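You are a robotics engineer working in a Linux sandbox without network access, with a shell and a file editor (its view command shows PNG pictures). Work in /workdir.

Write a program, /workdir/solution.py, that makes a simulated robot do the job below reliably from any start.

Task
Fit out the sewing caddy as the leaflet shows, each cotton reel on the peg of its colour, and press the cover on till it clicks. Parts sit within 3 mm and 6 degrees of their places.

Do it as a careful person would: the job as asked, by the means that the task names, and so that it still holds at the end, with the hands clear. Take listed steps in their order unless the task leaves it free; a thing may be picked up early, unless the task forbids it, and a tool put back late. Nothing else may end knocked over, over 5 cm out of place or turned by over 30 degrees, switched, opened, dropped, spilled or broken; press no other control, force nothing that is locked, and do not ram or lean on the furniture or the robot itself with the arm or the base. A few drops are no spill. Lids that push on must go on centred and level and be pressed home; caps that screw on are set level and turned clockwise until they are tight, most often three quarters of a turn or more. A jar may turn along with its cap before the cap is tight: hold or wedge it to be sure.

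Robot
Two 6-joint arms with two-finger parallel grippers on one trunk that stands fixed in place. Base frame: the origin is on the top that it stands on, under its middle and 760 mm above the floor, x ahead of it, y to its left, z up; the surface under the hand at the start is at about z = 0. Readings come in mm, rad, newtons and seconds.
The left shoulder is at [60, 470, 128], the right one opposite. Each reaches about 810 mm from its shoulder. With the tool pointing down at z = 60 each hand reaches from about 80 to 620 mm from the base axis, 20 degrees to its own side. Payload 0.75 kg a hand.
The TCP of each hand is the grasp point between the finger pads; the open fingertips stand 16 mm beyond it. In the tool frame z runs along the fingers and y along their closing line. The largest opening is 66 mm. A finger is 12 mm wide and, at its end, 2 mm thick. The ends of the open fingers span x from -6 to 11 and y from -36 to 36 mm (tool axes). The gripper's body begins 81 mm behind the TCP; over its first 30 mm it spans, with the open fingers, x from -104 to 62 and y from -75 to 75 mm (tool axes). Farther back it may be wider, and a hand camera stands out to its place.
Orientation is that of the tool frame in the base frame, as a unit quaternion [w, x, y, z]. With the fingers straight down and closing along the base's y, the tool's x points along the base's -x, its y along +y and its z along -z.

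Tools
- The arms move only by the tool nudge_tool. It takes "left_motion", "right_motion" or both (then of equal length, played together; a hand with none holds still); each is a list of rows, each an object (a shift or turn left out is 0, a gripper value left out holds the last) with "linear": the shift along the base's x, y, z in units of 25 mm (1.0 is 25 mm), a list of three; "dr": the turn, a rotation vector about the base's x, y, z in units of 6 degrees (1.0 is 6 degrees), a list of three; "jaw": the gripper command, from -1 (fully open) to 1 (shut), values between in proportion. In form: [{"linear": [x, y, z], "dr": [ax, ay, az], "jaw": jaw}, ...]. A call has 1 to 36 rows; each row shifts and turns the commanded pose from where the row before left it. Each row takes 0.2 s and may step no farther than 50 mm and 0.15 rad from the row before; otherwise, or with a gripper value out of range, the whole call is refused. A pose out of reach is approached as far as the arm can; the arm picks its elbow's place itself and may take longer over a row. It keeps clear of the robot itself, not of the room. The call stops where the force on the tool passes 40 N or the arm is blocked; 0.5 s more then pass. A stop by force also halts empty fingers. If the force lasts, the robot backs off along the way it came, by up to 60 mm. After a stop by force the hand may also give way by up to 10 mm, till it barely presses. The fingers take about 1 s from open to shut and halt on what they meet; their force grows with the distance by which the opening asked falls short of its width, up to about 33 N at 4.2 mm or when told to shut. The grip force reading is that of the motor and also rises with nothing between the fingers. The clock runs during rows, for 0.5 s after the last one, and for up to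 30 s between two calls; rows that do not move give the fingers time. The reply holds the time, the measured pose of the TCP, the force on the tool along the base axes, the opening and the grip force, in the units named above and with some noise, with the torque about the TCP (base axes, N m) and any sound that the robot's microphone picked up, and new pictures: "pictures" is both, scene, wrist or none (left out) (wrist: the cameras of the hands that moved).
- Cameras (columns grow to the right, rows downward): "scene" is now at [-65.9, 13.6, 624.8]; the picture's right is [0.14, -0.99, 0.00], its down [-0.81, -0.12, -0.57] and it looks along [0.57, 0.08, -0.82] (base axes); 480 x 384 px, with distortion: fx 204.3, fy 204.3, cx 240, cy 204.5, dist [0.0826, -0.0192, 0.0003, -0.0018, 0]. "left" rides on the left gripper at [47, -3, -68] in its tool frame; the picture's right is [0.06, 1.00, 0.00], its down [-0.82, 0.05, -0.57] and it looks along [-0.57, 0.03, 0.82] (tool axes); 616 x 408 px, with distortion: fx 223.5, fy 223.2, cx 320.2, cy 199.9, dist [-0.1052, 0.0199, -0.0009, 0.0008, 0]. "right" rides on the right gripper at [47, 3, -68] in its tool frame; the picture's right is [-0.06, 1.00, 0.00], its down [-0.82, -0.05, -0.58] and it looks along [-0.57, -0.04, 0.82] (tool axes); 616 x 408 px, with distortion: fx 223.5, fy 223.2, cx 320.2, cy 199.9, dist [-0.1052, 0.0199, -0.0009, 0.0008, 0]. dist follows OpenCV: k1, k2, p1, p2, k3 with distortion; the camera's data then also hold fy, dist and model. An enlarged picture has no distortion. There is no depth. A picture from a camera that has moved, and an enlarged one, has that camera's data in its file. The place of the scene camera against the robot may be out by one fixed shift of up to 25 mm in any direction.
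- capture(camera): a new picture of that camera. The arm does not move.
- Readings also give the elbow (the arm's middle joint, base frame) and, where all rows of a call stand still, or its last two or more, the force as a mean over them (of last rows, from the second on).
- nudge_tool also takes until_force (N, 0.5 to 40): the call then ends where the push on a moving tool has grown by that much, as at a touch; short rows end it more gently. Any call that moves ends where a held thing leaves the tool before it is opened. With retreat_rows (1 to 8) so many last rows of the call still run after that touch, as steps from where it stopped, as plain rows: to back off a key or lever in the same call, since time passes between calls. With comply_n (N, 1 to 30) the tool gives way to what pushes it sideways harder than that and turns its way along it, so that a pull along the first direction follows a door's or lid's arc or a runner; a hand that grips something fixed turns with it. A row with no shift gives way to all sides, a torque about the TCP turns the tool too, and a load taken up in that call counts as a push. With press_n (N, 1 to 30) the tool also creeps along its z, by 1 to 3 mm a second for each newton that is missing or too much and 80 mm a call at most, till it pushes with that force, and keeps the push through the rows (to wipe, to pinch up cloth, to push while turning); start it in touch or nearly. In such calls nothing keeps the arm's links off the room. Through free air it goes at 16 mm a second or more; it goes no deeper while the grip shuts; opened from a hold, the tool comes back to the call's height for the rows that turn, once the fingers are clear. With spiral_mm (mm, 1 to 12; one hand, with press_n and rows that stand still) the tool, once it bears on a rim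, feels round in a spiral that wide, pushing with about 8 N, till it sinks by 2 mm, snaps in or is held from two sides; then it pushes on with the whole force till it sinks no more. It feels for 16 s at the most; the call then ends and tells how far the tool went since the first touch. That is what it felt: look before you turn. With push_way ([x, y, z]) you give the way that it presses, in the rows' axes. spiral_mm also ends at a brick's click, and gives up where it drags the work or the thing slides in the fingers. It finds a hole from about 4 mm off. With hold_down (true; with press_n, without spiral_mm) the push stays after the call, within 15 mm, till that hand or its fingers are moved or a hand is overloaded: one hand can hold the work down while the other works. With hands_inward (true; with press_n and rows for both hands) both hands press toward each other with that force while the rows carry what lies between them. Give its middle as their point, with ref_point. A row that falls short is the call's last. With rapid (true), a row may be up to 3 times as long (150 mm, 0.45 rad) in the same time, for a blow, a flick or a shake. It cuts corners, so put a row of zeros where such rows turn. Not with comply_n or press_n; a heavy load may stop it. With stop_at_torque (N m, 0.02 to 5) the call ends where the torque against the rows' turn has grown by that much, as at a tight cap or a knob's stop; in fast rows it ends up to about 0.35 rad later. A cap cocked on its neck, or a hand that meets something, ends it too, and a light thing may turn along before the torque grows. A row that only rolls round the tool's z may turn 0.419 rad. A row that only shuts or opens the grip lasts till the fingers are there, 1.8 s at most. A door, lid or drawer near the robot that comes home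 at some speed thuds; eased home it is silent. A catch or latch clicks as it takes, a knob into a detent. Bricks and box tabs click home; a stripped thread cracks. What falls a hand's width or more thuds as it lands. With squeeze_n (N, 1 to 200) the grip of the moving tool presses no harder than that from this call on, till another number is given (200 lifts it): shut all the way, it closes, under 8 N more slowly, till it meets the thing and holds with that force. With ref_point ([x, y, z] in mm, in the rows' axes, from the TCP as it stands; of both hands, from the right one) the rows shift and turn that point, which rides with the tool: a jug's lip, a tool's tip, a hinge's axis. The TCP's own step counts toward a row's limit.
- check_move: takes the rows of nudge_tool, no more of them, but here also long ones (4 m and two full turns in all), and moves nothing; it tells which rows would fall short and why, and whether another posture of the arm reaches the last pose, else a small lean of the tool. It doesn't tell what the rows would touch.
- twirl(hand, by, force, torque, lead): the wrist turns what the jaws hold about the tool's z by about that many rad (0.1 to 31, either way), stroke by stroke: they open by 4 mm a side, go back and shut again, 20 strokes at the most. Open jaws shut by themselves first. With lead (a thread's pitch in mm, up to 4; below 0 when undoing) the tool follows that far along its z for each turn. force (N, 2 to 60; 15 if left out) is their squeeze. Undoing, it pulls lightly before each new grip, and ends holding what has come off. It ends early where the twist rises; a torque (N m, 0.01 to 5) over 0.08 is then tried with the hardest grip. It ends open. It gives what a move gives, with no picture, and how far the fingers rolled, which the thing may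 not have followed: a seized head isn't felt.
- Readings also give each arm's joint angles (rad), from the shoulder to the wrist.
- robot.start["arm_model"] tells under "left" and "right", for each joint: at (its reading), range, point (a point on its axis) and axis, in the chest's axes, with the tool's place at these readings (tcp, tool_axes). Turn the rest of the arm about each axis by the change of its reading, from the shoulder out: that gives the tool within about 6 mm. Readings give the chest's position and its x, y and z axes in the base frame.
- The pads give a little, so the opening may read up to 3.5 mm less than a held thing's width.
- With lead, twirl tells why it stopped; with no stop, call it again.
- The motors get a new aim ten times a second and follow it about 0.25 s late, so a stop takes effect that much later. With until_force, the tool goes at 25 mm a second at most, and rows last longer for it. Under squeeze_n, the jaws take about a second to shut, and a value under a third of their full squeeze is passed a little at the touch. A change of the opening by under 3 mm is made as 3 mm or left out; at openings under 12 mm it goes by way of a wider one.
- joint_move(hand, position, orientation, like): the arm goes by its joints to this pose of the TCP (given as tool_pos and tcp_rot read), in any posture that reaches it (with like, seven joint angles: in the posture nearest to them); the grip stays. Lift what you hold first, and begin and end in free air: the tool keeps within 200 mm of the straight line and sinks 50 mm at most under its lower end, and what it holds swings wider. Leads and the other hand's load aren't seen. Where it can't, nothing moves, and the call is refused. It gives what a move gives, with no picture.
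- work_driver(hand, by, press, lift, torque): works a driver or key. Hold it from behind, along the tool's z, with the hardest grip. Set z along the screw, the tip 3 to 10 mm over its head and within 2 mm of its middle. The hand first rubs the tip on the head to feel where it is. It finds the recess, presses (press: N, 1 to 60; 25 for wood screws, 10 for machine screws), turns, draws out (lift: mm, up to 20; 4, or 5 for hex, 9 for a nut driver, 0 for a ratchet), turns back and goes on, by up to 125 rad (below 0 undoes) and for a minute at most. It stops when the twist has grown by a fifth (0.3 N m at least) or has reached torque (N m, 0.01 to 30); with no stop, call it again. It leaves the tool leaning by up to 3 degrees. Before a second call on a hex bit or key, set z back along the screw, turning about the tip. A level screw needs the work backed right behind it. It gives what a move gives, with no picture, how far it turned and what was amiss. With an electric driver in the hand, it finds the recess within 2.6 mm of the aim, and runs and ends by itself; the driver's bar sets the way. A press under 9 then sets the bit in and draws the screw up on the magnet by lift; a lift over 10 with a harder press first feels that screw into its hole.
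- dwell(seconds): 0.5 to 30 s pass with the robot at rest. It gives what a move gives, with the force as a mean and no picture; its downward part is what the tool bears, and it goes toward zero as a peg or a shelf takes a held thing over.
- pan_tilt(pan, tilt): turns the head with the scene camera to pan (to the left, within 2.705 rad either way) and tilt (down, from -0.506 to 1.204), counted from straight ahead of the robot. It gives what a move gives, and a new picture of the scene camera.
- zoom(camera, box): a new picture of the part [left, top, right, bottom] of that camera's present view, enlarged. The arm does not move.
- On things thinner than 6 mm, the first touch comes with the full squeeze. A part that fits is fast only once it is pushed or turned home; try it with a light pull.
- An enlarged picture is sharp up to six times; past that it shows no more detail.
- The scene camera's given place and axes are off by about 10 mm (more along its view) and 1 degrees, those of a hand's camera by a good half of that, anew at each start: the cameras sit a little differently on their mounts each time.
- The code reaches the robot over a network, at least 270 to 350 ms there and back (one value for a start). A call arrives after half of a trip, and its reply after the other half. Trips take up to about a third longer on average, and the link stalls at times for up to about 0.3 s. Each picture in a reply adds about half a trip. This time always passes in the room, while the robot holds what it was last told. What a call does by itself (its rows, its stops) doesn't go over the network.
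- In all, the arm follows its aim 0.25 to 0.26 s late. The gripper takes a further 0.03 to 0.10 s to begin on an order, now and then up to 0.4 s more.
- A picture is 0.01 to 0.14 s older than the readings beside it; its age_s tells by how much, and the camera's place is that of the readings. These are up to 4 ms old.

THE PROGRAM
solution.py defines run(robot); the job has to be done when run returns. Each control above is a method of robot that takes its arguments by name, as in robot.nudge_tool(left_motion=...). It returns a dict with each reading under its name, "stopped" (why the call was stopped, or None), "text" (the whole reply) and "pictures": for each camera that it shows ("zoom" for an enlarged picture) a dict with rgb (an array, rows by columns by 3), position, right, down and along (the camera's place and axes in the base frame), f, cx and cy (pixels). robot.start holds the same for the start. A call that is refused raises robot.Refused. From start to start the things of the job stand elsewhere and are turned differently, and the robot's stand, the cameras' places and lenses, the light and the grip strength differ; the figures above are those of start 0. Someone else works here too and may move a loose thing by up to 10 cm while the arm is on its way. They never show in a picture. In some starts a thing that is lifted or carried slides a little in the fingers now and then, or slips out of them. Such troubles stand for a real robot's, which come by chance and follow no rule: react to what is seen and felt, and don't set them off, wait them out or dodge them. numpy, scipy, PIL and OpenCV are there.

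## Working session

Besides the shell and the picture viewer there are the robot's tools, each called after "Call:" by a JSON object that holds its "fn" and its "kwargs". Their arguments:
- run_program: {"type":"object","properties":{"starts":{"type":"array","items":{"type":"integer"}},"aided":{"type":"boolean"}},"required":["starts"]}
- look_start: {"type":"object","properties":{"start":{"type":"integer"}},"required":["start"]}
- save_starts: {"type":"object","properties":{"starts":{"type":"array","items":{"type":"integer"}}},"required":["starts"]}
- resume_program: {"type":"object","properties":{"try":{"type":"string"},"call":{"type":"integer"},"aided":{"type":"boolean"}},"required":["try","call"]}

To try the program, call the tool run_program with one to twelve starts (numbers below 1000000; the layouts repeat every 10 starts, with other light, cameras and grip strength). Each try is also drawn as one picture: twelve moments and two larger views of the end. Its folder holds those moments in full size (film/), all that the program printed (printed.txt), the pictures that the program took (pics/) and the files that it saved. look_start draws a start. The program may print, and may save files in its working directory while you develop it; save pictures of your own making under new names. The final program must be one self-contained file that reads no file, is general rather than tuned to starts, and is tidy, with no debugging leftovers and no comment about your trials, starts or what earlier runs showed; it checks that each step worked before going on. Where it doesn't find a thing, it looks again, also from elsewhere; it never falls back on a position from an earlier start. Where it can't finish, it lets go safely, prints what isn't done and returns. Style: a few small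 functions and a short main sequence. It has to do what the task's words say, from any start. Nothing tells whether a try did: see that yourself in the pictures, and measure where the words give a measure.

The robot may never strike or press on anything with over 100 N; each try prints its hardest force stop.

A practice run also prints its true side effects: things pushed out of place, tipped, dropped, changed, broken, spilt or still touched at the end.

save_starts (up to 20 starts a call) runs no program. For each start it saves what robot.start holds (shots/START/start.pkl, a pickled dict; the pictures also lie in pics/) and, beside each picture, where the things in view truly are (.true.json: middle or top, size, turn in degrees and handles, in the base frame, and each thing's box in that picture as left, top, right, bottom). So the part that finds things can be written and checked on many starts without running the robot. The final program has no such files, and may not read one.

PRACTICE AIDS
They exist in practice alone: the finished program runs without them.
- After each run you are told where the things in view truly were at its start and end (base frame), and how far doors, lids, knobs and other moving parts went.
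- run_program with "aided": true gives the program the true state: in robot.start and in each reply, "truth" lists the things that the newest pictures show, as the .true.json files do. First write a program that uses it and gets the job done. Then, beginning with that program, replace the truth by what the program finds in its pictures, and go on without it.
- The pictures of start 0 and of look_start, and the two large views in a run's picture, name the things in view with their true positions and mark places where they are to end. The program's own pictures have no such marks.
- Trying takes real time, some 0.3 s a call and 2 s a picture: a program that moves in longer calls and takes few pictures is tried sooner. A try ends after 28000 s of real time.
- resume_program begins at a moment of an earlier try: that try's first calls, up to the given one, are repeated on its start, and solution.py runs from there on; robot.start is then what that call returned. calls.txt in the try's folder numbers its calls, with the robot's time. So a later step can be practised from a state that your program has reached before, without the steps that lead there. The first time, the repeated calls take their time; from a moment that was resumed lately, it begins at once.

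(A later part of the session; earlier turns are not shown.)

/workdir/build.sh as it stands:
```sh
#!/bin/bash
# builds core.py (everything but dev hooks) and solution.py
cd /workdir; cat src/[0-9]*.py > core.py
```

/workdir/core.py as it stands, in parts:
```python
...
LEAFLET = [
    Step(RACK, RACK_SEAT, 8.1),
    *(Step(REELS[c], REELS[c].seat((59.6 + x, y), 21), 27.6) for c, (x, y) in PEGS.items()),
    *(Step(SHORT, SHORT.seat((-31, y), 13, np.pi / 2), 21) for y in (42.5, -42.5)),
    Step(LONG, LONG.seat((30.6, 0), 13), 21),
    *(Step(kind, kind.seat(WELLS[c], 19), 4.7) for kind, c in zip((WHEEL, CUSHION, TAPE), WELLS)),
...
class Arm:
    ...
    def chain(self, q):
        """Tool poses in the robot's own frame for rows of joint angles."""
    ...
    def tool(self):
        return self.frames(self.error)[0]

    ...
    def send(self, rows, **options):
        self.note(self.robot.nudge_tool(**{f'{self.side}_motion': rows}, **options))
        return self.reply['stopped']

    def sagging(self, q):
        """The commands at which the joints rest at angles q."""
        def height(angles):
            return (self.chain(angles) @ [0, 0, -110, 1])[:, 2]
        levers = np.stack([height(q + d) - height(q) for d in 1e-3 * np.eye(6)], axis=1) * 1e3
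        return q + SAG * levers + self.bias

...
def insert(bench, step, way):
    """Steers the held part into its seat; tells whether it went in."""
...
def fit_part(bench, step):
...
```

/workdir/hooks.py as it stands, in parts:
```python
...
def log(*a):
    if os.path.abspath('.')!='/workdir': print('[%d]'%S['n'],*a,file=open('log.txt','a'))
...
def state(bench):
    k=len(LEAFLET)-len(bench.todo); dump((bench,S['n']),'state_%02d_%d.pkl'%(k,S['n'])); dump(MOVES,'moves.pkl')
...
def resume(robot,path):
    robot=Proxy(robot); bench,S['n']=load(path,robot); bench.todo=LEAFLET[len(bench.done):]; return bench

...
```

```bash
cd /workdir; cat src/60_bench.py src/70_handle.py src/90_main.py; cat hooks.py solution.py tools.py ov.py lg.sh ed.py
```

```text
# ---------------------------------------------------------------- keeping track of the parts

class Retry(Exception):
    """Something is not as expected; the step is to be begun anew after a look at the bench."""


class Bench:
    """The arms, the head's view, and where the parts are believed to be."""

    def __init__(self, robot):
        self.robot = robot
        self.arms, self.head = get_ready(robot)
        self.done, self.todo = [], list(LEAFLET)
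        self.survey()

    def things(self, but=None):
        """Shapes and poses of the tray and of all parts but one."""
        parts = [(kind.shape, T) for kind, T in self.done + self.loose if T is not but]
        return [(TRAY, np.eye(4)), *parts]

    def maps(self, but=None):
        return relief(self.heights, self.things(but))

    def survey(self):
        """Looks over the whole bench with the arms out of the way."""
        for arm in self.arms:
            park(arm)
        shot, self.loose = mosaic(self.robot, self.head, WORK_AREA), []
        found, explained = recognise(shot, [step.kind for step in self.todo], self.things())
        self.loose = [(kind, T) for kind, T, _ in found]
        self.heights = ground(self.arms, shot, explained)

    def claim(self, kind):
        """Takes a part of this kind off the list of loose ones and gives its pose."""
        for k, (other, T) in enumerate(self.loose):
            if other is kind:
                return self.loose.pop(k)[1]
        raise Retry(f'the {kind.name} was not found')

    def track_rack(self, shot):
        """Measures the rack anew, as it has some play on its pins."""
        rack = self.done[0][1]
        shot.blockers = [thing for thing in shot.blockers if thing[1] is not rack]
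        found = fit([shot], RACK.shape, RACK_SEAT, spread(1, 1, .2, .1, .1, .5), rack, (4, 3, 2, 2))
        if found.share > .5 and found.count > 50:
            self.done[0] = RACK, found.pose

    def seat(self, step):
        """Where a part belongs; reels follow the rack."""
        return self.done[0][1] @ inverse(RACK_SEAT) @ step.seat if step.kind in REELS.values() else step.seat


def refine(shots, kind, T, cov):
    """A part's pose from close pictures: sought in a coarse copy of the first, then fitted in all."""
    size = min(np.linalg.norm(kind.half) + 15, 75)
    rough = search(shots[0].patch(T[:3, 3], size, 1.8), kind.shape, T, cov, 800, 2)
    near, far = (fit(shots, kind.shape, T, cov, start, (7, 5, 4, 3, 3), close=True) for start in (T, rough.pose))
    return far if far.count * far.share > 1.1 * near.count * near.share else near


def sight(bench, arm, kind, T):
    """The pose of a loose part near pose T, from the hand's camera."""
    shot = arm.look(bench.things(), around(T, *kind.half + 22))
    if kind.round:
        merit, T = identify(shot, kind, apply(T, kind.mark[2]), 14)
        found = refine([shot], kind, T, slack(kind, T, 2, 2, .5 if T[2, 2] > .998 else 4))
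    else:
        found = refine([shot], kind, T, spread(4, 4, 2, 1, 1, 2))
        merit = found.share * shot.agreement(kind.shape, found.pose) / 2
    if merit < .12:
        raise Retry(f'the {kind.name} is not where it was')
    return found.pose


def in_hand(arm, kind, held, shots):
    """The pose of the held part in the tool's frame, measured anew."""
    tool = arm.tool
    lever = np.cross(np.eye(3), held[:3, 3] - PINCH).T
    J = np.block([[tool[:3, :3], tool[:3, :3] @ lever], [np.zeros((3, 3)), tool[:3, :3]]])
    found = refine(shots, kind, tool @ held, J @ spread(2, .7, 2, 1, 5, 1.5) @ J.T)
    return inverse(tool) @ found.pose


# ---------------------------------------------------------------- handling the parts

def travel(arm, goal, maps, load=np.zeros((0, 3)), **options):
    """Goes to a pose by as small a detour, up and toward the shoulder, as keeps clear of all."""
    def detour(T, size):
        inward = (arm.shoulder - T[:3, 3]) * [1, 1, 0]
        return pose(size * Z + unit(inward) * np.clip(np.linalg.norm(inward) - 380, 0, size)) @ T

    def risk(path):
        return np.maximum(10 - room(body, arm.tools(path), maps[:1]), 0).sum() + .3 * len(path)

    body = np.r_[hand_points(max(arm.opening, options.get('opening', 0))), load]
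    paths = [arm.route([detour(arm.tool, size), detour(goal, size), goal], 32) for size in (30, 60, 120)]
    if arm.follow(min([arm.route([goal], 32), *paths], key=risk), **options):
        raise Retry('the arm was stopped on its way')


def lift(arm, kind, held):
    """Raises the held part till it passes over everything."""
    T = arm.tool @ held
    arm.go(raised(arm.tool, max(CLEAR - T[2, 3] + kind.depth(T), 0)), pace=16)


def check_grip(arm, kind):
    if not max(kind.width - 7, -2) < arm.opening < kind.width + 3:
        raise Retry(f'the {kind.name} is not in the fingers')


def approach(bench, kind, T, seat):
    """Brings a hand near a part and looks at it; gives the plan for the pose seen from there."""
    maps = bench.maps()
    way = plan(bench.arms, kind, T, seat, maps)
    for _ in range(3):
        if not np.isfinite(way.cost):
            break
        arm = way.arm
        park(bench.arms[arm is bench.arms[0]])
        travel(arm, backed_off(way.start @ way.grasp), maps, opening=min(kind.width + 12, WIDEST))
        T = sight(bench, arm, kind, T)
        way = plan([arm], kind, T, seat, maps)
        if np.linalg.norm(gap(arm.tool, backed_off(way.start @ way.grasp)) * [1, 1, 1, 60, 60, 60]) < 25:
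            break
    return way


def pick(kind, way):
    """Lowers the hand round the part, grips it and lifts it."""
    arm, goal = way.arm, way.start @ way.grasp
    arm.go(raised(goal, headroom(goal)), raised(goal, 20))
    arm.go(goal, pace=12)
    arm.settle(goal, PINCH, 1.2)
    arm.look()
    arm.grip(0)
    check_grip(arm, kind)
    lift(arm, kind, inverse(way.grasp))
    check_grip(arm, kind)


def look_at_seat(bench, arm, kind, held):
    """Calibrates the arm on the caddy and measures the held part in the same view."""
    check_grip(arm, kind)
    things = bench.things()
    wide = arm.look([*things[1:], (kind.shape, arm.tool @ held)])
    arm.calibrate(wide, TRAY)
    box = around(arm.tool @ held, *kind.half + 8)
    shots = [wide, arm.look(things, box)]
    wide.camera = shots[1].camera
    if kind in REELS.values():
        bench.track_rack(wide)
    wide.blockers = shots[1].blockers
    if not kind.round:
        shots.append(enlarge(bench.robot, bench.head, box))
        shots[2].blockers = [*wide.blockers, (HAND_BODY, arm.tool)]
    return in_hand(arm, kind, held, shots)


def misfit(kind, T, seat):
    """By how much a part is off its seat: mm across, mm in height, and degrees."""
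    step = gap(seat, T)
    turn = np.arccos(min(T[:3, 2] @ seat[:3, 2], 1)) if kind.round else np.linalg.norm(step[3:])
    return np.array([np.linalg.norm(step[:2]), step[2], turn / DEG])


def carry(bench, kind, way):
    """Takes the held part to above its place."""
    above = raised(way.seat, CLEAR - way.seat[2, 3] + kind.depth(way.seat))
    travel(way.arm, above @ way.grasp, bench.maps(), apply(inverse(way.grasp), kind.shape.quads[::3, 0]))


def insert(bench, step, way):
    """Steers the held part into its seat; tells whether it went in."""
    arm, kind, held = way.arm, step.kind, inverse(way.grasp)
    foot, spin = -kind.half[2] * Z, inverse(bench.seat(step)) @ way.seat

    def part(height):
        return raised(bench.seat(step) @ spin, height)

    def height():
        return gap(part(0), arm.tool @ held)[2]

    held = look_at_seat(bench, arm, kind, held)
    for _ in range(6):
        arm.go(part(step.depth + 6) @ inverse(held), pace=16)
        held = look_at_seat(bench, arm, kind, held)
        arm.settle(part(step.depth + 3) @ inverse(held), apply(held, foot), .6)
        arm.ease(apply(held, foot), apply(part(max(step.depth - 9, -2)), foot), free=False)
        if height() < step.depth - 2.5:
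            arm.go(part(-4) @ inverse(held), pace=8, free=False)
            held = look_at_seat(bench, arm, kind, held)
            if kind is COVER or (misfit(kind, arm.tool @ held, part(0)) < (4, 2.5, 7)).all():
                return True
        arm.go(raised(arm.tool, step.depth + 6 - height()), pace=8, free=False)
    return False


def press_home(arm):
    for k in range(6):
        arm.go(raised(arm.tool, -8 - 5 * k), pace=8, free=False)
        print(arm.tool[:3,3], arm.reply[arm.side+'_force'])
    print(arm.reply['text'])


def let_go(bench, arm, kind, seat):
    """Opens the fingers, takes them away, and gives the pose in which the part stays."""
    arm.grip(kind.width + 5)
    arm.go(raised(arm.tool, headroom(arm.tool)), pace=16)
    shot = arm.look(bench.things(), around(seat, *kind.half + 15))
    return refine([shot], kind, seat, slack(kind, seat, 1.5, 2, 2)).pose


def lay_down(bench, kind, way):
    """Sets the held part down where the plan says, and lists it as loose again."""
    carry(bench, kind, way)
    way.arm.go(raised(way.seat @ way.grasp, -2), pace=12, free=False)
    bench.loose.insert(0, (kind, let_go(bench, way.arm, kind, way.seat)))


def stopover(bench, kind, T, seat):
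    """A pose on the free part of the board from which the part can be taken to its seat."""
    maps = bench.maps()
    free = np.uint8(abs(maps[-1] - BOARD_TOP) < 1) * (GRID[..., 0] < 150) * (GRID[..., 1] > 0)
    spot = GRID[np.unravel_index(cv2.distanceTransform(free, cv2.DIST_L2, 3).argmax(), free.shape)]
    shift = np.r_[spot, BOARD_TOP + kind.depth(T)] - T[:3, 3]
    stops = [moved(T, np.r_[shift, 0, 0, turn * DEG]) for turn in range(0, 360, 45)]
    return min(stops, key=lambda stop: plan(bench.arms, kind, T, stop, maps).cost
               + plan(bench.arms, kind, stop, seat, maps).cost)


def fit_part(bench, step):
    kind, seat = step.kind, bench.seat(step)
    way = approach(bench, kind, bench.claim(kind), seat)
    if not np.isfinite(way.cost):
        way = approach(bench, kind, way.start, stopover(bench, kind, way.start, seat))
        if not np.isfinite(way.cost):
            raise Retry(f'the {kind.name} cannot be gripped')
        pick(kind, way)
        return lay_down(bench, kind, way)
    pick(kind, way)
    carry(bench, kind, way)
    if not insert(bench, step, way):
        return lay_down(bench, kind, way._replace(seat=way.start))
    if kind is COVER:
        press_home(way.arm)
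    T = let_go(bench, way.arm, kind, way.seat)
    if (misfit(kind, T, way.seat) > (4, 3, 6)).any():
        raise Retry(f'the {kind.name} does not sit right')
    bench.done.append((kind, T))
    bench.todo.pop(0)


def run(robot):
    bench = Bench(robot)
    while bench.todo:
        fit_part(bench, bench.todo[0])
"""dev hooks: logging, state dumps for resuming, overlays"""
import core, sys, pickle, numpy as np, os, time, traceback, warnings, json, functools
from core import *
from tools import overlay
warnings.simplefilter('ignore')
np.set_printoptions(precision=1,suppress=True,linewidth=190)
U=np.array([1,1,1,DEG,DEG,DEG]); MOVES=[]; RAW={}; S=dict(n=0,clock=0,step=0)
KINDS={s.kind.name:s.kind for s in LEAFLET}
class Proxy:
    def __init__(s,r): s.r=r; s.start=r.start; s.Refused=r.Refused
    def __getattr__(s,name):
        f=getattr(s.r,name)
        def g(**k):
            out=f(**k); S['n']+=1; S['clock']=out.get('clock',S['clock']); S['last']=out
            for p in out.get('pictures',{}).values(): p['n']=S['n']
            if out.get('stopped'): log('STOPPED',name,out['stopped'])
            ex=[l for l in out.get('text','').split('\n') if 'sound' in l.lower() or 'click' in l.lower() or 'thud' in l.lower()]
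            if ex: log('SOUND',ex)
            return out
        return g
def log(*a):
    if os.path.abspath('.')!='/workdir': print('[%d]'%S['n'],*a,file=open('log.txt','a'))
def ids(o):
    if isinstance(o,Proxy): return 'robot'
    if isinstance(o,Kind): return 'k'+o.name
    if o is TRAY: return 'TRAY'
    if o is HAND_BODY: return 'HAND'
    if isinstance(o,Shape):
        for k in KINDS.values():
            if o is k.shape: return 's'+k.name
class P(pickle.Pickler):
    def persistent_id(s,o): return ids(o)
def dump(o,f):
    with open(f,'wb') as h: P(h).dump(o)
def load(f,robot=None):
    class Un(pickle.Unpickler):
        def persistent_load(s,i): return robot if i=='robot' else TRAY if i=='TRAY' else HAND_BODY if i=='HAND' else KINDS[i[1:]] if i[0]=='k' else KINDS[i[1:]].shape
    return Un(open(f,'rb')).load()
def wrap(owner,name):
    def deco(g):
        f=getattr(owner,name); RAW.setdefault(name,f); setattr(owner,name,functools.wraps(f)(lambda *a,**k:g(f,*a,**k))); return g
    return deco
def hl(T): return '%.0f/%.0f'%(np.degrees(np.arctan2(-T[0,1],T[1,1])),np.degrees(np.arcsin(-T[2,0])))
def describe(p): return '%s%.1f %s>%s'%(p.arm.side[0],p.cost,hl(p.start@p.grasp),hl(p.seat@p.grasp))
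def name_of(shape): return (ids(shape) or 'fing').replace(' ','_')
@wrap(Shot,'__init__')
def _(f,s,picture,*a,**k): f(s,picture,*a,**k); s.n=picture.get('n')
def pack(sh):
    d={k:v for k,v in sh.__dict__.items() if k!='rgb'}; d['blockers']=[(b if ids(b) else 2*float(abs(b.quads[0,0,1])),T) for b,T in sh.blockers]; return d
VERB=os.path.exists('/workdir/verbose')
@wrap(Arm,'follow')
def _(f,s,path,*a,**k):
    q0=s.q; bias=s.bias.copy(); r=f(s,path,*a,**k); miss=gap(s.tools(path[-1:])[0]@pose(PINCH),s.tool@pose(PINCH))/U
    MOVES.append(dict(n=S['n'],side=s.side,q0=q0,path=path,q=s.q,cmd=s.unchain(s.command)[0],stop=r,force=s.reply[s.side+'_force'],opening=s.opening,bias=bias,free=k.get('free',True)))
    if VERB: log('   move',len(path)-1,'by',gap(s.tools(path[:1])[0]@pose(PINCH),s.tools(path[-1:])[0]@pose(PINCH))[:3],'miss',miss,'F',np.array(s.reply[s.side+'_force']))
    return r
@wrap(Arm,'grip')
def _(f,s,o,**k):
    a=s.tool; f(s,o,**k); log('  grip %.1f -> %.1f F%.0f'%(o,s.opening,s.reply[s.side+'_grasp_force']),'moved',(gap(a,s.tool)/U)[:3])
@wrap(Arm,'calibrate')
def _(f,s,shot,shape,**k):
    a=s.tool; r=f(s,shot,shape,**k)
    if VERB or not r: log('  calib',r,gap(a,s.tool)/U)
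    return r
@wrap(core,'plan')
def _(f,*a,**k):
    p=f(*a,**k)
    if sys._getframe(2).f_code.co_name!='<lambda>': log('  plan',describe(p),'at',p.start[:3,3],'tilt %.0f'%np.degrees(np.arccos(np.clip(p.start[2,2],-1,1))))
    return p
@wrap(core,'refine')
def _(f,shots,kind,T,cov,*a,**k):
    r=f(shots,kind,T,cov,*a,**k); tag='%04d_%s'%(S['n'],kind.name.replace(' ','_'))
    log('  refine',kind.name,gap(T,r.pose)/U,'share %.2f n %d'%(r.share,r.count),'at',r.pose[:3,3],'axis',r.pose[:2,2]/DEG)
    os.makedirs('o',exist_ok=True); dump(([pack(s) for s in shots],kind,T,cov,r.pose),f'o/{tag}.pkl')
    return r
def state(bench):
    k=len(LEAFLET)-len(bench.todo); dump((bench,S['n']),'state_%02d_%d.pkl'%(k,S['n'])); dump(MOVES,'moves.pkl')
@wrap(core,'fit_part')
def _(f,bench,step,*a):
    state(bench); log('== step',len(bench.done),step.kind.name,'t=%.0f'%S['clock']); return f(bench,step,*a)
def resume(robot,path):
    robot=Proxy(robot); bench,S['n']=load(path,robot); bench.todo=LEAFLET[len(bench.done):]; return bench

@wrap(Arm,'settle')
def _(f,s,goal,point,*a):
    n=S['n']; f(s,goal,point,*a); log('  settled in',S['n']-n,apply(s.tool,point)-apply(goal,point))
@wrap(Arm,'ease')
def _(f,s,point,target,**k):
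    r=f(s,point,target,**k)
    if k: log('  entered',apply(s.tool,point)-target,'F',np.array(s.reply[s.side+'_force']))
    return r
import sys; sys.path.insert(0,'/workdir')
from hooks import *
def run(robot):
    bench=Bench(Proxy(robot)); fails=0
    for k in range(30):
        if not bench.todo or fails>3: break
        try: core.fit_part(bench,bench.todo[0])
        except Retry as e:
            log('RETRY',e); fails+=1; bench.survey()
    state(bench)
import pickle, time, sys, glob, json
from core import *
from vis import bright, grid
from mont import mont
np.set_printoptions(precision=2,suppress=True,linewidth=190)
def cam_of(p):
    T=np.eye(4); u,_,vt=np.linalg.svd(np.array([p['right'],p['down'],p['along']]).T); T[:3,:3]=u@vt; T[:3,3]=p['position']; return T
def overlay(shot,things,sc=1,crop=None,close=True):
    im=cv2.resize(bright(shot.rgb),None,fx=sc,fy=sc,interpolation=cv2.INTER_CUBIC)
    for shape,T in things:
        e=shot.edges(shape,T,close)
        if not len(e[0]): continue
        o,ok,_=shot.offsets(e,T,3,close)
        for q,k in zip(shot.project(apply(T,e[0])),ok&(abs(o)<1)):
            cv2.circle(im,tuple(np.round(((q+.5)*sc-.5)*8).astype(int)),7,(0,255,0) if k else (0,0,255),-1,cv2.LINE_AA,3)
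    if crop is not None:
        a=np.array(crop)*sc; im=im[int(max(a[1],0)):int(a[3]),int(max(a[0],0)):int(a[2])]
    return im
def tune(build,P,K,groups,reaches=(5,4,3,2,2),free=(0,1,2,3,4,5),prior=0.3,verbose=True):
    """groups: list of [shots, T]; refines shape parameters K and the poses"""
    for reach in reaches:
        S=build(P); Sk=[]
        for k in K:
            for e in (1e-2,-1e-2):
                s=build({**P,k:P[k]+e})
                if len(s.point)==len(S.point): break
            Sk.append((s.point-S.point)/e if len(s.point)==len(S.point) else 0*S.point)
        key={p.tobytes()+t.tobytes():i for i,(p,t) in enumerate(zip(S.point,S.tangent))}
        data=[]
        for shots,T in groups:
            J=[];r=[]
            for sh in shots:
                e=sh.edges(S,T)
                if not len(e[0]): continue
                o,ok,out=sh.offsets(e,T,reach); ix=np.array([key[p.tobytes()+t.tobytes()] for p,t in zip(e[0],e[1])])[ok]
                p=apply(T,e[0][ok]); sl=np.stack([((sh.project(p+.01*a)-sh.project(p))*out[ok]).sum(1)*100 for a in (X,Y,Z)],1)
                J.append(np.c_[np.array([((d[ix]@T[:3,:3].T)*sl).sum(1) for d in Sk]).T.reshape(len(ix),len(K)),sl,np.cross(p-T[:3,3],sl)]); r.append(o[ok])
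            data.append((np.vstack(J),np.concatenate(r)))
        nk=len(K); dk=np.zeros(nk); dp=np.zeros((len(groups),6)); reg=np.diag([(1e-2 if i<3 else 1) if i in free else 1e12 for i in range(6)])
        for sc in np.array([1,.5,.35,.35])*reach:
            H=np.eye(nk)*prior; b=np.zeros(nk); keep=[]; al=[]
            for (J,r),d in zip(data,dp):
                e=r-J@np.r_[dk,d]; w=1/(1+(e/sc)**2)**2; A=J.T@(J*w[:,None]); c=J.T@(w*r); Ci=np.linalg.inv(A[nk:,nk:]+reg)
                H+=A[:nk,:nk]-A[:nk,nk:]@Ci@A[nk:,:nk]; b+=c[:nk]-A[:nk,nk:]@Ci@c[nk:]; keep.append((Ci,A[nk:,:nk],c[nk:])); al+=list(abs(e))
            dk=np.linalg.solve(H,b); dp=np.array([Ci@(c-B@dk) for Ci,B,c in keep])
        for k,d in zip(K,dk): P[k]+=d
        for g,d in zip(groups,dp): g[1]=moved(g[1],d)
        if verbose: print(reach,len(al),'%.3f'%np.median(al),end='; ',flush=True)
    print('\n',{k:round(float(P[k]),2) for k in K})
"""ov.py RUN tagprefix... : overlays of logged refine calls"""
from hooks import *
from tools import overlay, mont
import glob, sys
from PIL import Image
def picfile(run,n):
    calls=[l.split() for l in open(run+'/calls.txt')]; ns=[int(c[0]) for c in calls if c and c[0].isdigit() and c[3] in('zoom','capture','pan_tilt')]
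    files=sorted((f for f in glob.glob(run+'/pics/*.png') if not os.path.basename(f).startswith('000_')),key=lambda f:int(os.path.basename(f).split('_')[0]))
    return files[ns.index(n)-len(ns)]
def unpack(run,d):
    sh=Shot({'rgb':np.array(Image.open(picfile(run,d['n'])).convert('RGB')),'f':1,'cx':0,'cy':0},d['camera'],d['gains']); sh.__dict__.update(d)
    sh.blockers=[(fingers(b) if isinstance(b,float) else b,T) for b,T in d['blockers']]; return sh
def case(f):
    run=f.split('/o/')[0]; shots,*rest=load(f); return [unpack(run,d) for d in shots],*rest
def cases(run,pat): return sorted(glob.glob(f'runs/{run}/o/*{pat}*.pkl'))
if __name__=='__main__':
    ims=[]
    for t in sys.argv[2:]:
        for f in cases(sys.argv[1],t):
            shots,kind,T,cov,R0=case(f); r=RAW['refine'](shots,kind,T,cov); R=r.pose; print(os.path.basename(f),gap(R0,R)/U,'%.2f'%r.share,r.count); im=overlay(shots[-1],[(kind.shape,R)]); cv2.putText(im,os.path.basename(f)[:-4],(5,18),0,.55,(0,255,255),1); ims.append(im)
    mont(ims,'v/a.png',2 if len(ims)<=4 else 3,1 if len(ims)<=6 else .8)
#!/bin/bash
# lg.sh RUN from to
f=/workdir/runs/$1/log.txt; [ -f $f ] || f=/workdir/runs/$1/printed.txt
awk -v a=$2 -v b=$3 -F'[][]' '$2>=a && $2<=b' $f | cut -c1-150 | sed 's/refine //; s/share //; s/  */ /g; s/\[ /[/g; s/ \]/]/g'
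def sub(f,a,b,n=1):
    import glob
    if not f.endswith('.py'): f=glob.glob(f'/workdir/src/{f}*.py')[0]
    s=open(f).read(); assert a in s,(f,a); open(f,'w').write(s.replace(a,b) if n==0 else s.replace(a,b,n))
```

```bash
cd /workdir; ls runs; ls runs/019_start0 runs/019_start5 | head -120; tail -30 runs/019_start0/printed.txt | cut -c1-170; du -sh runs; df -h . | tail -1
```

```text
002_start1
003_start0
004_start1
004_start2
004_start3
004_start4
004_start5
004_start6
004_start7
004_start8
004_start9
005_start0
006_start0
007_start0
008_start0
008_start15
009_start0
010_start0
011_start14
011_start3
012_start3
013_start20
013_start21
013_start22
013_start24
013_start25
013_start26
013_start27
013_start28
013_start29
014_start0
015_start0
016_start0
017_start0
018_start0
018_start1
019_start0
019_start5
runs/019_start0:
calls.txt
film
film.png
moves.pkl
o
pics
printed.txt
solution.py
state_00_58.pkl
state_01_116.pkl
state_01_83.pkl
state_02_145.pkl
state_03_169.pkl
state_04_202.pkl
state_05_237.pkl
state_06_260.pkl
state_07_288.pkl
state_08_318.pkl
state_09_347.pkl
state_10_447.pkl
state_11_485.pkl
state_12_511.pkl
state_13_534.pkl
state_14_569.pkl
state_15_1011.pkl
state_15_1098.pkl
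state_15_1190.pkl
state_15_1268.pkl
state_15_1337.pkl
state_15_1427.pkl
state_15_1512.pkl
state_15_1608.pkl
state_15_1700.pkl
state_15_1784.pkl
state_15_592.pkl
state_15_678.pkl
state_15_756.pkl
state_15_848.pkl
state_15_929.pkl

runs/019_start5:
calls.txt
film
film.png
moves.pkl
o
pics
printed.txt
solution.py
state_00_48.pkl
state_01_75.pkl
state_02_100.pkl
state_03_123.pkl
state_04_146.pkl
state_05_168.pkl
state_06_191.pkl
state_07_215.pkl
state_08_244.pkl
state_09_270.pkl
state_10_300.pkl
state_11_327.pkl
state_11_355.pkl
state_12_379.pkl
state_13_411.pkl
state_14_439.pkl
state_15_1060.pkl
state_15_1169.pkl
state_15_1267.pkl
state_15_1383.pkl
state_15_1493.pkl
state_15_473.pkl
state_15_573.pkl
state_15_653.pkl
state_15_750.pkl
state_15_854.pkl
state_15_957.pkl
state_16_1596.pkl
state_17_1630.pkl
state_17_1665.pkl
state_17_1704.pkl
[1714]   refine thimble [-0.2  0.3  0.9 -0.2 -0.5 -0. ] share 0.68 n 71 at [ 2.6 86.3 48. ] axis [-0.4  0.3]
[1717]   settled in 3 [-0.1  0.1 -0.2]
[1718]   entered [-0.9  1.   1.3] F [-2.5  4.5  0.8]
[1720]   calib False [0. 0. 0. 0. 0. 0.]
[1721]   refine thimble [ 0.1  0.  -0.   0.1  0.1  0.1] share 0.66 n 72 at [ 1.9 85.6 35.4] axis [ 0.2 -0. ]
[1725]   refine thimble [-0.1  0.  -0.   0.1  0.3 -0.1] share 0.67 n 70 at [ 2.7 85.5 46.3] axis [ 0.3 -0.3]
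[1733]   settled in 8 [0.6 0.1 0.3]
[1734]   entered [-0.6  0.9  1. ] F [0.9 0.4 3.7]
[1737]   refine thimble [ 0.1 -0.   0.   0.1 -0.1 -0.1] share 0.65 n 68 at [ 1.9 85.7 35.1] axis [0.  0.3]
[1741]   refine thimble [-0.  0.  0.  0.  0.  0.] share 0.69 n 71 at [ 2.7 85.5 48.1] axis [0. 0.]
[1742]   settled in 1 [0.2 0.3 1.4]
[1743]   entered [-0.5  1.   1. ] F [-2.4  2.5  1. ]
[1746]   refine thimble [-0.1  0.1  0.3 -0.4 -0.3  0. ] share 0.65 n 72 at [ 1.8 85.6 35.5] axis [-0.   0.4]
[1750]   refine thimble [ 0.  -0.  -0.2  0.   0.1 -0.1] share 0.71 n 75 at [ 1.9 86.3 47.5] axis [ 0.5 -0.4]
[1753]   settled in 3 [-0.5  0.1  0.8]
[1754]   entered [-0.7  1.3  0.7] F [-3.   3.7  1.7]
[1756]   calib False [0. 0. 0. 0. 0. 0.]
[1757]   refine thimble [-0.1  0.1  0.6 -0.3 -0.2  0.1] share 0.68 n 76 at [ 1.6 85.8 35.6] axis [-0.2  0.3]
[1761]   refine thimble [ 0.1 -0.1 -0.4  0.   0.1 -0.1] share 0.64 n 70 at [ 2.8 84.1 50.4] axis [0.1 0.1]
[1763]   settled in 2 [ 0.1  0.2 -0.9]
[1764]   entered [-0.7  0.6  2.8] F [-3.8  5.   0.4]
[1766]   calib False [0. 0. 0. 0. 0. 0.]
[1767]   refine thimble [ 0.1 -0.  -0.1 -0.1 -0.  -0. ] share 0.64 n 71 at [ 1.7 85.3 34.8] axis [-0.1  0.4]
[1771]   refine thimble [-0.   0.   0.1 -0.2 -0.4  0.2] share 0.66 n 73 at [ 3.6 83.9 49.8] axis [-0.5  0.4]
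[1774]   settled in 3 [-0.  -0.5 -0.1]
[1775]   entered [-0.5  0.9  0.8] F [-3.2  3.7  1. ]
[1778]   refine thimble [-0.   0.2  0.2  1.8  0.7  0.2] share 0.65 n 71 at [ 1.9 85.6 35.6] axis [ 0.5 -1.4]
[1782]   grip 22.0 -> 22.1 F0 moved [0.2 0.1 0.1]
[1784]   refine thimble [-1.   2.7  2.6 -1.4 -1.8  0. ] share 0.57 n 34 at [-95.9 278.2  24.3] axis [-1.8  1.6]
                                                                                                                                                                          
2.9G	runs
/dev/vda        252G  4.8G   77G   6% /
```

View /workdir/start0/pics/000_scene.png

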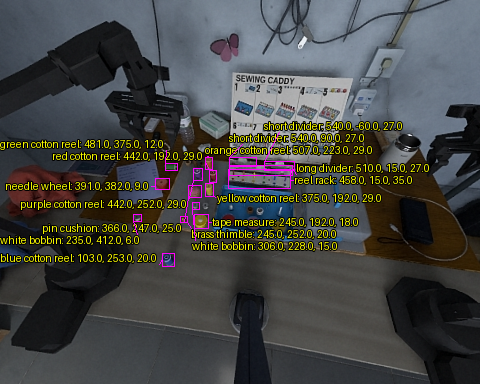

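```bash
cd /workdir; cat runs/017_start0/solution.py; sed -n '470,476p' runs/019_start5/calls.txt | cut -c1-200; cat > solution.py <<'E'
import sys; sys.path.insert(0,'/workdir')
from hooks import *
def run(robot):
    bench=resume(robot,'/workdir/runs/019_start5/state_15_473.pkl')
    bench.todo=LEAFLET[-1:]
    try: core.fit_part(bench,bench.todo[0])
    except Retry as e: log('RETRY',e)
    state(bench)
E
touch verbose; ./build.sh
```

```text
import sys; sys.path.insert(0,'/workdir')
from hooks import *
def run(robot):
    arm=Arm(robot,'left',np.eye(4)); arm.anchor()
    arm.go(aim((375,100,140),-50*DEG,15*DEG)); rng=np.random.default_rng(0); L=[]
    qc=arm.unchain(arm.command)[0]
    def rec(tag): L.append((tag,qc.copy(),arm.q,np.array(arm.reply['left_joint angles']),arm.reply['clock']))
    def step(d,tag,rest=2):
        nonlocal qc
        qc=qc+np.array(d)*1e-3; T=arm.chain(qc)[0]; s=gap(arm.command,T); arm.command=T
        x,y,z,w=Rotation.from_matrix(T[:3,:3]).as_quat().tolist()
        arm.note(robot.joint_move(hand='left',position=T[:3,3].tolist(),orientation=[w,x,y,z],like=np.insert(qc,2,0).tolist())); rec(tag)
    for k in range(4): arm.note(robot.dwell(seconds=1)); rec('dwell')
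    for k in range(6): step([0]*6,'zero')
    for j in (3,4):
        for s in [2]*8+[-2]*10+[8,-8,8,-8]: step(np.eye(6)[j]*s,'j%d'%j)
    for k in range(4): arm.note(robot.dwell(seconds=1)); rec('dwell')
    for j in (0,1,2):
        for s in [3]*7+[-3]*10: step(np.eye(6)[j]*s,'j%d'%j)
    for k in range(4): arm.note(robot.dwell(seconds=2)); rec('dwell')
    print(arm.reply['text'], L[-1][1]*1e3,L[-1][3]*1e3, np.diff([l[4] for l in L])[8:30])
    pickle.dump(L,open('L.pkl','wb'))
470 752.6 s zoom
471 754.0 s nudge_tool
472 756.1 s nudge_tool
473 756.4 s zoom
474 760.8 s nudge_tool
475 761.1 s zoom
476 763.7 s nudge_tool
```

Call:
{"fn": "resume_program", "kwargs": {"try": "019_start5", "call": 473}}

```text
start 5: the program ran to its end; ended at 811 s after 32 calls; force stops 0; side effects: none; picture: runs/020_start5/film.png
truly, at the start (base frame, mm): reel rack middle [458.0, 15.0, 35.0], turned -90.0 degrees; red cotton reel middle [442.0, 192.0, 29.0], turned -90.0 degrees; orange cotton reel middle [529.0, 211.0, 29.0], turned 4.0 degrees; yellow cotton reel middle [576.0, 211.0, 20.0], turned 91.0 degrees; green cotton reel middle [415.0, 295.0, 29.0], turned -76.0 degrees; blue cotton reel middle [286.0, 390.0, 20.0], turned -55.0 degrees; purple cotton reel middle [442.0, 252.0, 29.0], turned -90.0 degrees; long divider middle [510.0, 15.0, 27.0], turned -90.0 degrees; short divider middle [540.0, 90.0, 27.0], turned -90.0 degrees; short divider middle [540.0, -60.0, 27.0], turned -90.0 degrees; needle wheel middle [386.0, 396.0, 9.0], turned -160.0 degrees; tape measure middle [245.0, 192.0, 18.0], turned -90.0 degrees; pin cushion middle [332.0, 250.0, 25.0], turned -126.0 degrees; brass thimble middle [226.0, 268.0, 20.0], turned -90.0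 degrees; white bobbin middle [211.0, 423.0, 6.0], turned -105.0 degrees; white bobbin middle [196.0, 199.0, 6.0], turned 124.0 degrees
truly, at the end (base frame, mm): reel rack middle [372.0, 16.0, 31.0], turned -90.0 degrees; red cotton reel middle [377.0, 116.0, 41.0], turned -105.0 degrees; orange cotton reel middle [376.0, 76.0, 41.0], turned -40.0 degrees; yellow cotton reel middle [376.0, 36.0, 41.0], turned 16.0 degrees; green cotton reel middle [376.0, -4.0, 41.0], turned -120.0 degrees; blue cotton reel middle [376.0, -44.0, 41.0], turned -115.0 degrees; purple cotton reel middle [376.0, -84.0, 41.0], turned -150.0 degrees; long divider middle [343.0, 16.0, 31.0], turned -90.0 degrees; short divider middle [282.0, -27.0, 31.0], turned 0.0 degrees; short divider middle [282.0, 59.0, 31.0], turned 180.0 degrees; needle wheel middle [263.0, 100.0, 28.0], turned 169.0 degrees; tape measure middle [263.0, -70.0, 28.0], turned -90.0 degrees; pin cushion middle [263.0, 15.0, 35.0], turned 124.0 degrees; brass thimble middle [226.0, 268.0, 20.0], turned -90.0 degrees; white bobbin middle [211.0, 423.0, 6.0], turned -105.0 degrees; white bobbin middle [196.0, 199.0, 6.0], turned 124.0 degrees
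[  1.4  -1.2 112.7] [1.1, 0.8, 6.0]
[  1.4  -1.2 112.6] [-4.4, -9.1, 7.4]
[  1.1  -1.8 111.3] [-5.7, -13.2, 9.1]
[  1.   -1.9 111.1] [-4.9, -11.1, 16.6]
[  0.8  -2.1 111.2] [-6.9, -15.6, 21.0]
[  0.8  -0.1 107.9] [-9.1, -18.8, 17.9]
clock: 806.4
left_tool_pos: [323.2, 542.8, 296.0]
left_tcp_rot: [0.013, -0.15, 0.988, -0.025]
left_force: [0.6, -0.7, -0.3]
left_wrist_torque: [0.01, -0.01, 0.03]
left_gripper_width: 19.6
left_grasp_force: 0.2
left_joint angles: [-0.309, -0.276, 0.0, 1.635, 0.056, 1.763, 0.002]
left_elbow: [36.9, 462.9, 432.9]
right_tool_pos: [310.3, 16.5, 105.9]
right_tcp_rot: [-0.184, 0.692, -0.683, -0.144]
right_force: [-9.1, -18.8, 17.9]
right_wrist_torque: [0.06, 0.17, 0.03]
right_gripper_width: 13.5
right_grasp_force: 33.6
right_joint angles: [1.026, 0.426, 0.0, 1.459, 0.257, 0.84, -0.689]
right_elbow: [152.0, -317.1, 377.0]
right joints allow a turn about the tool's z of: [3.665, -2.269]
chest position: [-0.2, 0.1, 128.0]
chest axes: [[1.0, 0.0, 0.0002], [0.0, 1.0, 0.0], [-0.0002, 0.0, 1.0]]
head pan, tilt: [0.199, 0.998]
```

```bash
cd /workdir; ./lg.sh 020_start5 0 9999; ls runs/020_start5/pics
```

```text
[473] == step 15 cover t=0
[473] plan r0.1 -0/20>90/20 at [68.7 -257.4 50.3] tilt 0
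[474] move 24 by [6. 512.5 201.] miss [0.4 -3.3 1.1 -0.4 0.1 0.] F [0.3 -0.6 1.1]
[475] move 13 by [51.9 312.2 -167.5] miss [-1.2 0.5 -1.1 -0. 0.1 0.] F [1.4 1.4 -0.5]
[476] cover [0.4 0.4 1.1 -0.1 0.2 0.1] 0.61 n 86 at [69.1 -257. 51.4] axis [0.2 0.1]
[476] plan r0.1 -0/20>90/20 at [69.1 -257. 51.4] tilt 0
[477] move 2 by [14.6 -0. -12.8] miss [-0.3 -1.4 -0.8 -0.1 0.2 -0.3] F [0.3 0. -0.7]
[478] move 2 by [0.3 1.4 -19.2] miss [-0.5 -1.1 0.4 0. -0. -0.3] F [1.4 -0.1 -0.2]
[479] move 1 by [0.5 1.1 0.2] miss [0. -0.2 -0.1 -0.2 -0.1 0.1] F [1.4 1.1 -0.9]
[479] settled in 1 [0. -0.2 0.4]
[481] grip 0.0 -> 13.5 F33 moved [-0. 0.3 -0.2]
[482] move 5 by [-0. -0. 75.9] miss [-1.1 0.8 -1.5 0.1 0.5 -0.] F [-0.1 1. -2.1]
[483] move 15 by [-67.6 256.1 0.6] miss [-1.3 -0.5 -1.7 -0.2 -0. 0.2] F [-3.3 -3.3 -3.1]
[484] calib False [0. 0. 0. 0. 0. 0.]
[486] cover [-0.4 -1.2 1.7 -0.1 0.1 0.1] 0.37 n 168 at [-1.3 -2.6 126.6] axis [-0.1 0.4]
[487] move 3 by [1.4 2.4 -45.] miss [0.5 0.1 -2.2 -0.2 -0.1 -0.] F [1.3 3.1 -0.6]
[488] calib False [0. 0. 0. 0. 0. 0.]
[490] cover [0.5 0.3 -0.5 0.1 -0.8 0.] 0.42 n 189 at [1.5 -0.8 78.7] axis [-0.9 0.2]
[491] move 1 by [-1.6 0.7 0.2] miss [0.3 0. -1.2 -0. -0.2 0.] F [4.3 5.9 -0.1]
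[491] settled in 1 [0.6 -0. -0.9]
[492] move 2 by [0.1 0.9 -11.1] miss [0.7 -1. 1.3 0. -0. -0.] F [0.9 -0.5 -0.6]
[492] entered [0.8 -1. 1.3] F [0.9 -0.5 -0.6]
[493] move 2 by [-0.6 0.1 -11.5] miss [1. -0.8 9.6 0.3 -0.2 0.] F [0.8 -0.9 8.3]
[494] calib False [0. 0. 0. 0. 0. 0.]
[496] cover [-0.3 0.6 -0.8 -0. 0.5 -0.1] 0.44 n 192 at [1.1 -1.1 65.1] axis [0.2 -0.2]
[497] move 1 by [0. 0. -8.] miss [-0.3 1.1 8.2 0.5 -0.1 0.] F [1.1 0.8 6.]
[498] move 2 by [0. 0. -13.] miss [0.1 0.2 12.9 0.7 -0.3 -0.1] F [-4.4 -9.1 7.4]
[499] move 3 by [-0. -0. -18.] miss [-0.3 -0.3 16.7 1. -0.4 -0.] F [-5.7 -13.2 9.1]
[500] move 3 by [0. 0. -23.] miss [-0. 0.2 22.9 1.3 -0.4 -0.] F [-4.9 -11.1 16.6]
[501] move 4 by [0. 0. -28.] miss [-0. 0.2 28.1 1.7 -0.5 -0.] F [-6.9 -15.6 21.]
[502] move 5 by [-0. -0. -33.] miss [0.2 2.5 29.8 2.4 -0.6 -0.2] F [-9.1 -18.8 17.9]
[503] grip 18.2 -> 18.5 F0 moved [0.2 -0.5 -0.4]
[504] move 3 by [0. 0. 35.] miss [0.2 1.8 1.1 0.3 0.2 -0.] F [1.6 2.6 -0.6]
[505] cover [1. -1. 3.8 -0. -0. -0.] 0.71 n 81 at [1. -1. 64.2] axis [-0. 0.]
[505] RETRY the cover does not sit right
522_zoom.json
522_zoom.png
525_zoom.json
525_zoom.png
529_right.json
529_right.png
533_right.json
533_right.png
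534_zoom.json
534_zoom.png
535_zoom.json
535_zoom.png
538_right.json
538_right.png
539_zoom.json
539_zoom.png
540_zoom.json
540_zoom.png
544_right.json
544_right.png
545_zoom.json
545_zoom.png
546_zoom.json
546_zoom.png
555_zoom.json
555_zoom.png
```

View /workdir/runs/020_start5/film.png

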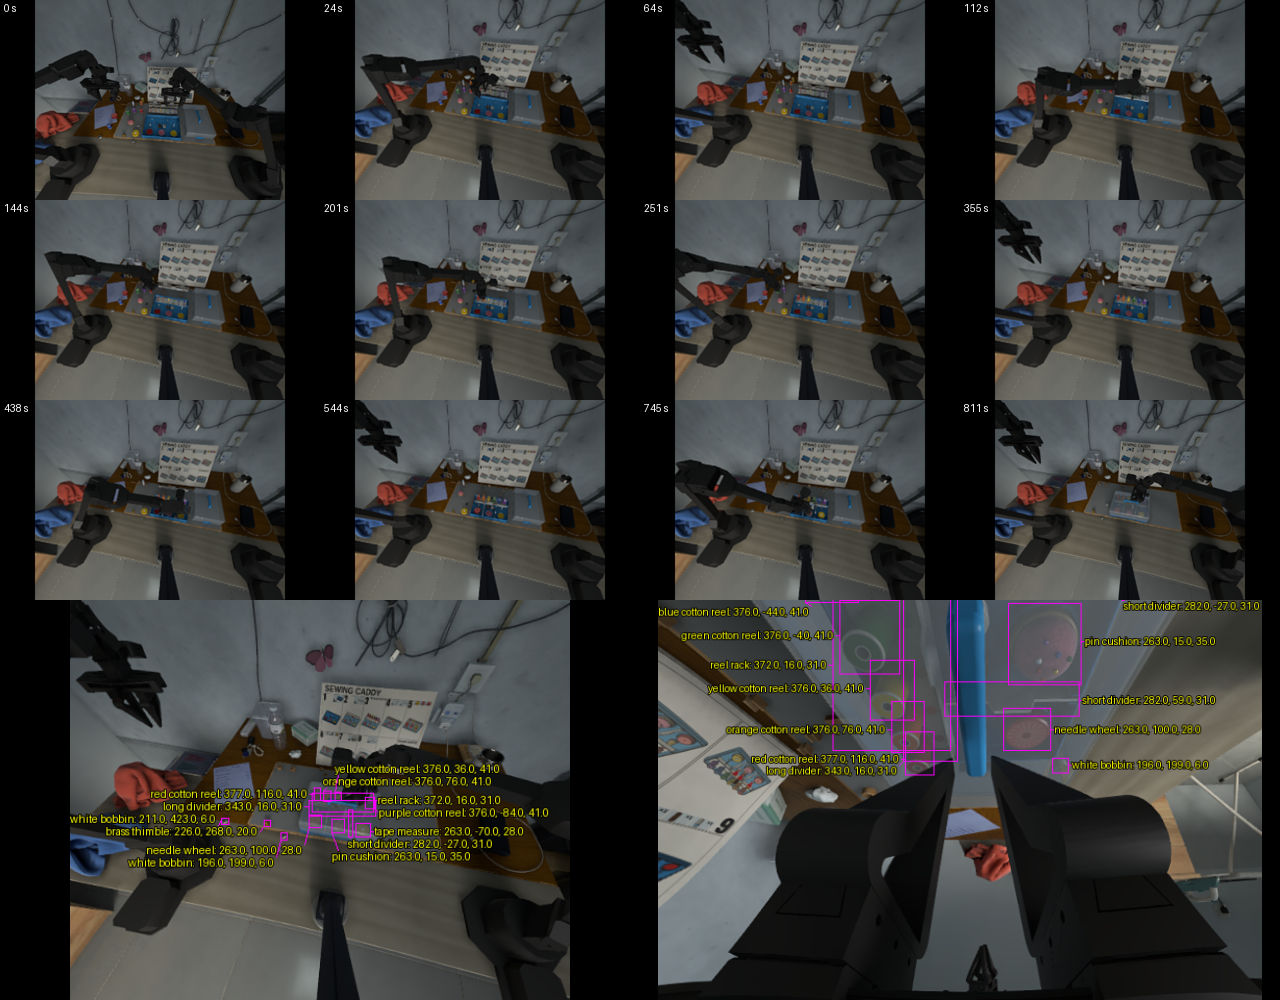

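```bash
cd /workdir; cat mont.py | head -20; p=runs/020_start5/pics; python mont.py v/a.png 2 1.0 $p/538_right.png $p/540_zoom.png $p/544_right.png $p/546_zoom.png $p/545_zoom.png $p/555_zoom.png
```

```text
import sys,cv2,numpy as np
def mont(files,out,cols=2,s=1.0):
    ims=[cv2.imread(f) if isinstance(f,str) else f for f in files]
    ims=[cv2.resize(i,None,fx=s,fy=s,interpolation=cv2.INTER_CUBIC if s>=1 else cv2.INTER_AREA) for i in ims]
    h=max(i.shape[0] for i in ims); w=max(i.shape[1] for i in ims)
    rows=(len(ims)+cols-1)//cols
    M=np.zeros((rows*h,cols*w,3),np.uint8)
    for k,i in enumerate(ims):
        M[k//cols*h:k//cols*h+i.shape[0],k%cols*w:k%cols*w+i.shape[1]]=i
    cv2.imwrite(out,M)
if __name__=='__main__':
    mont(sys.argv[4:],sys.argv[1],int(sys.argv[2]),float(sys.argv[3]))
```

View /workdir/v/a.png

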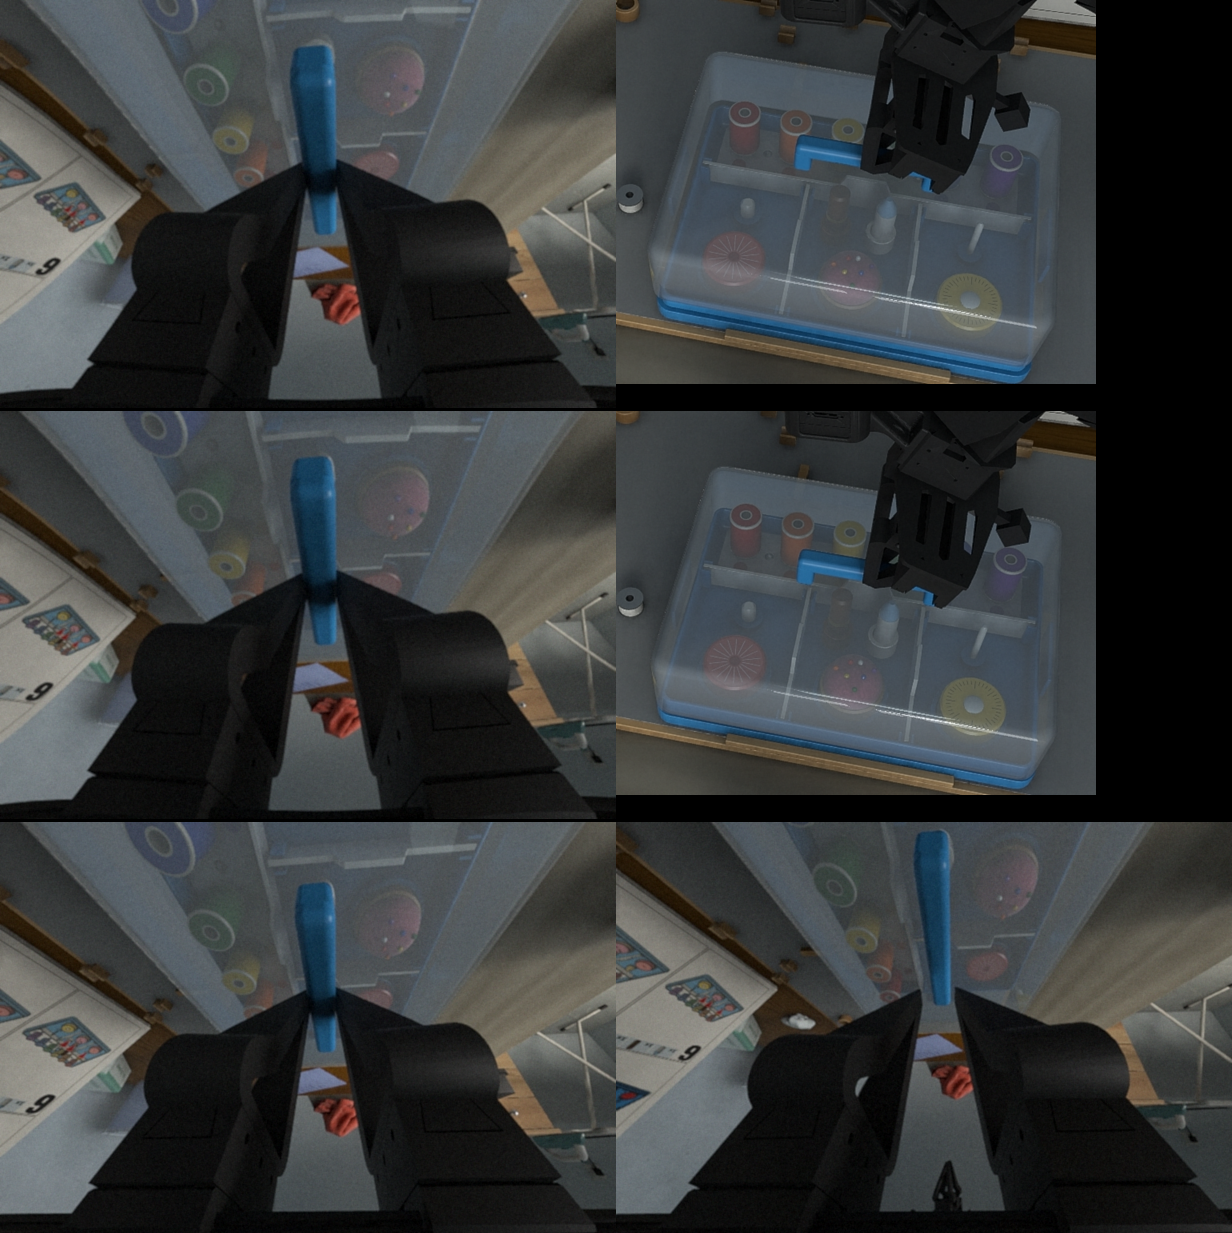

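```bash
cd /workdir; cat > solution.py <<'E'
import sys; sys.path.insert(0,'/workdir')
from hooks import *
def press(arm):
    for n in (15,22,30):
        arm.send([{}]*10,press_n=n,push_way=[0,0,-1])
        t=arm.reply['text']; log(n,arm.tool[:3,3],arm.reply[arm.side+'_force'],[l for l in t.split('\n') if not l.startswith(('left','right','chest','head'))], list(arm.reply.keys()))
    arm.command=arm.chain(arm.sagging(arm.q[None]))[0]
core.press_home=press
def run(robot):
    bench=resume(robot,'/workdir/runs/019_start5/state_15_473.pkl')
    bench.todo=LEAFLET[-1:]
    try: core.fit_part(bench,bench.todo[0])
    except Retry as e: log('RETRY',e)
    state(bench)
E

```

```text
(no output)
```

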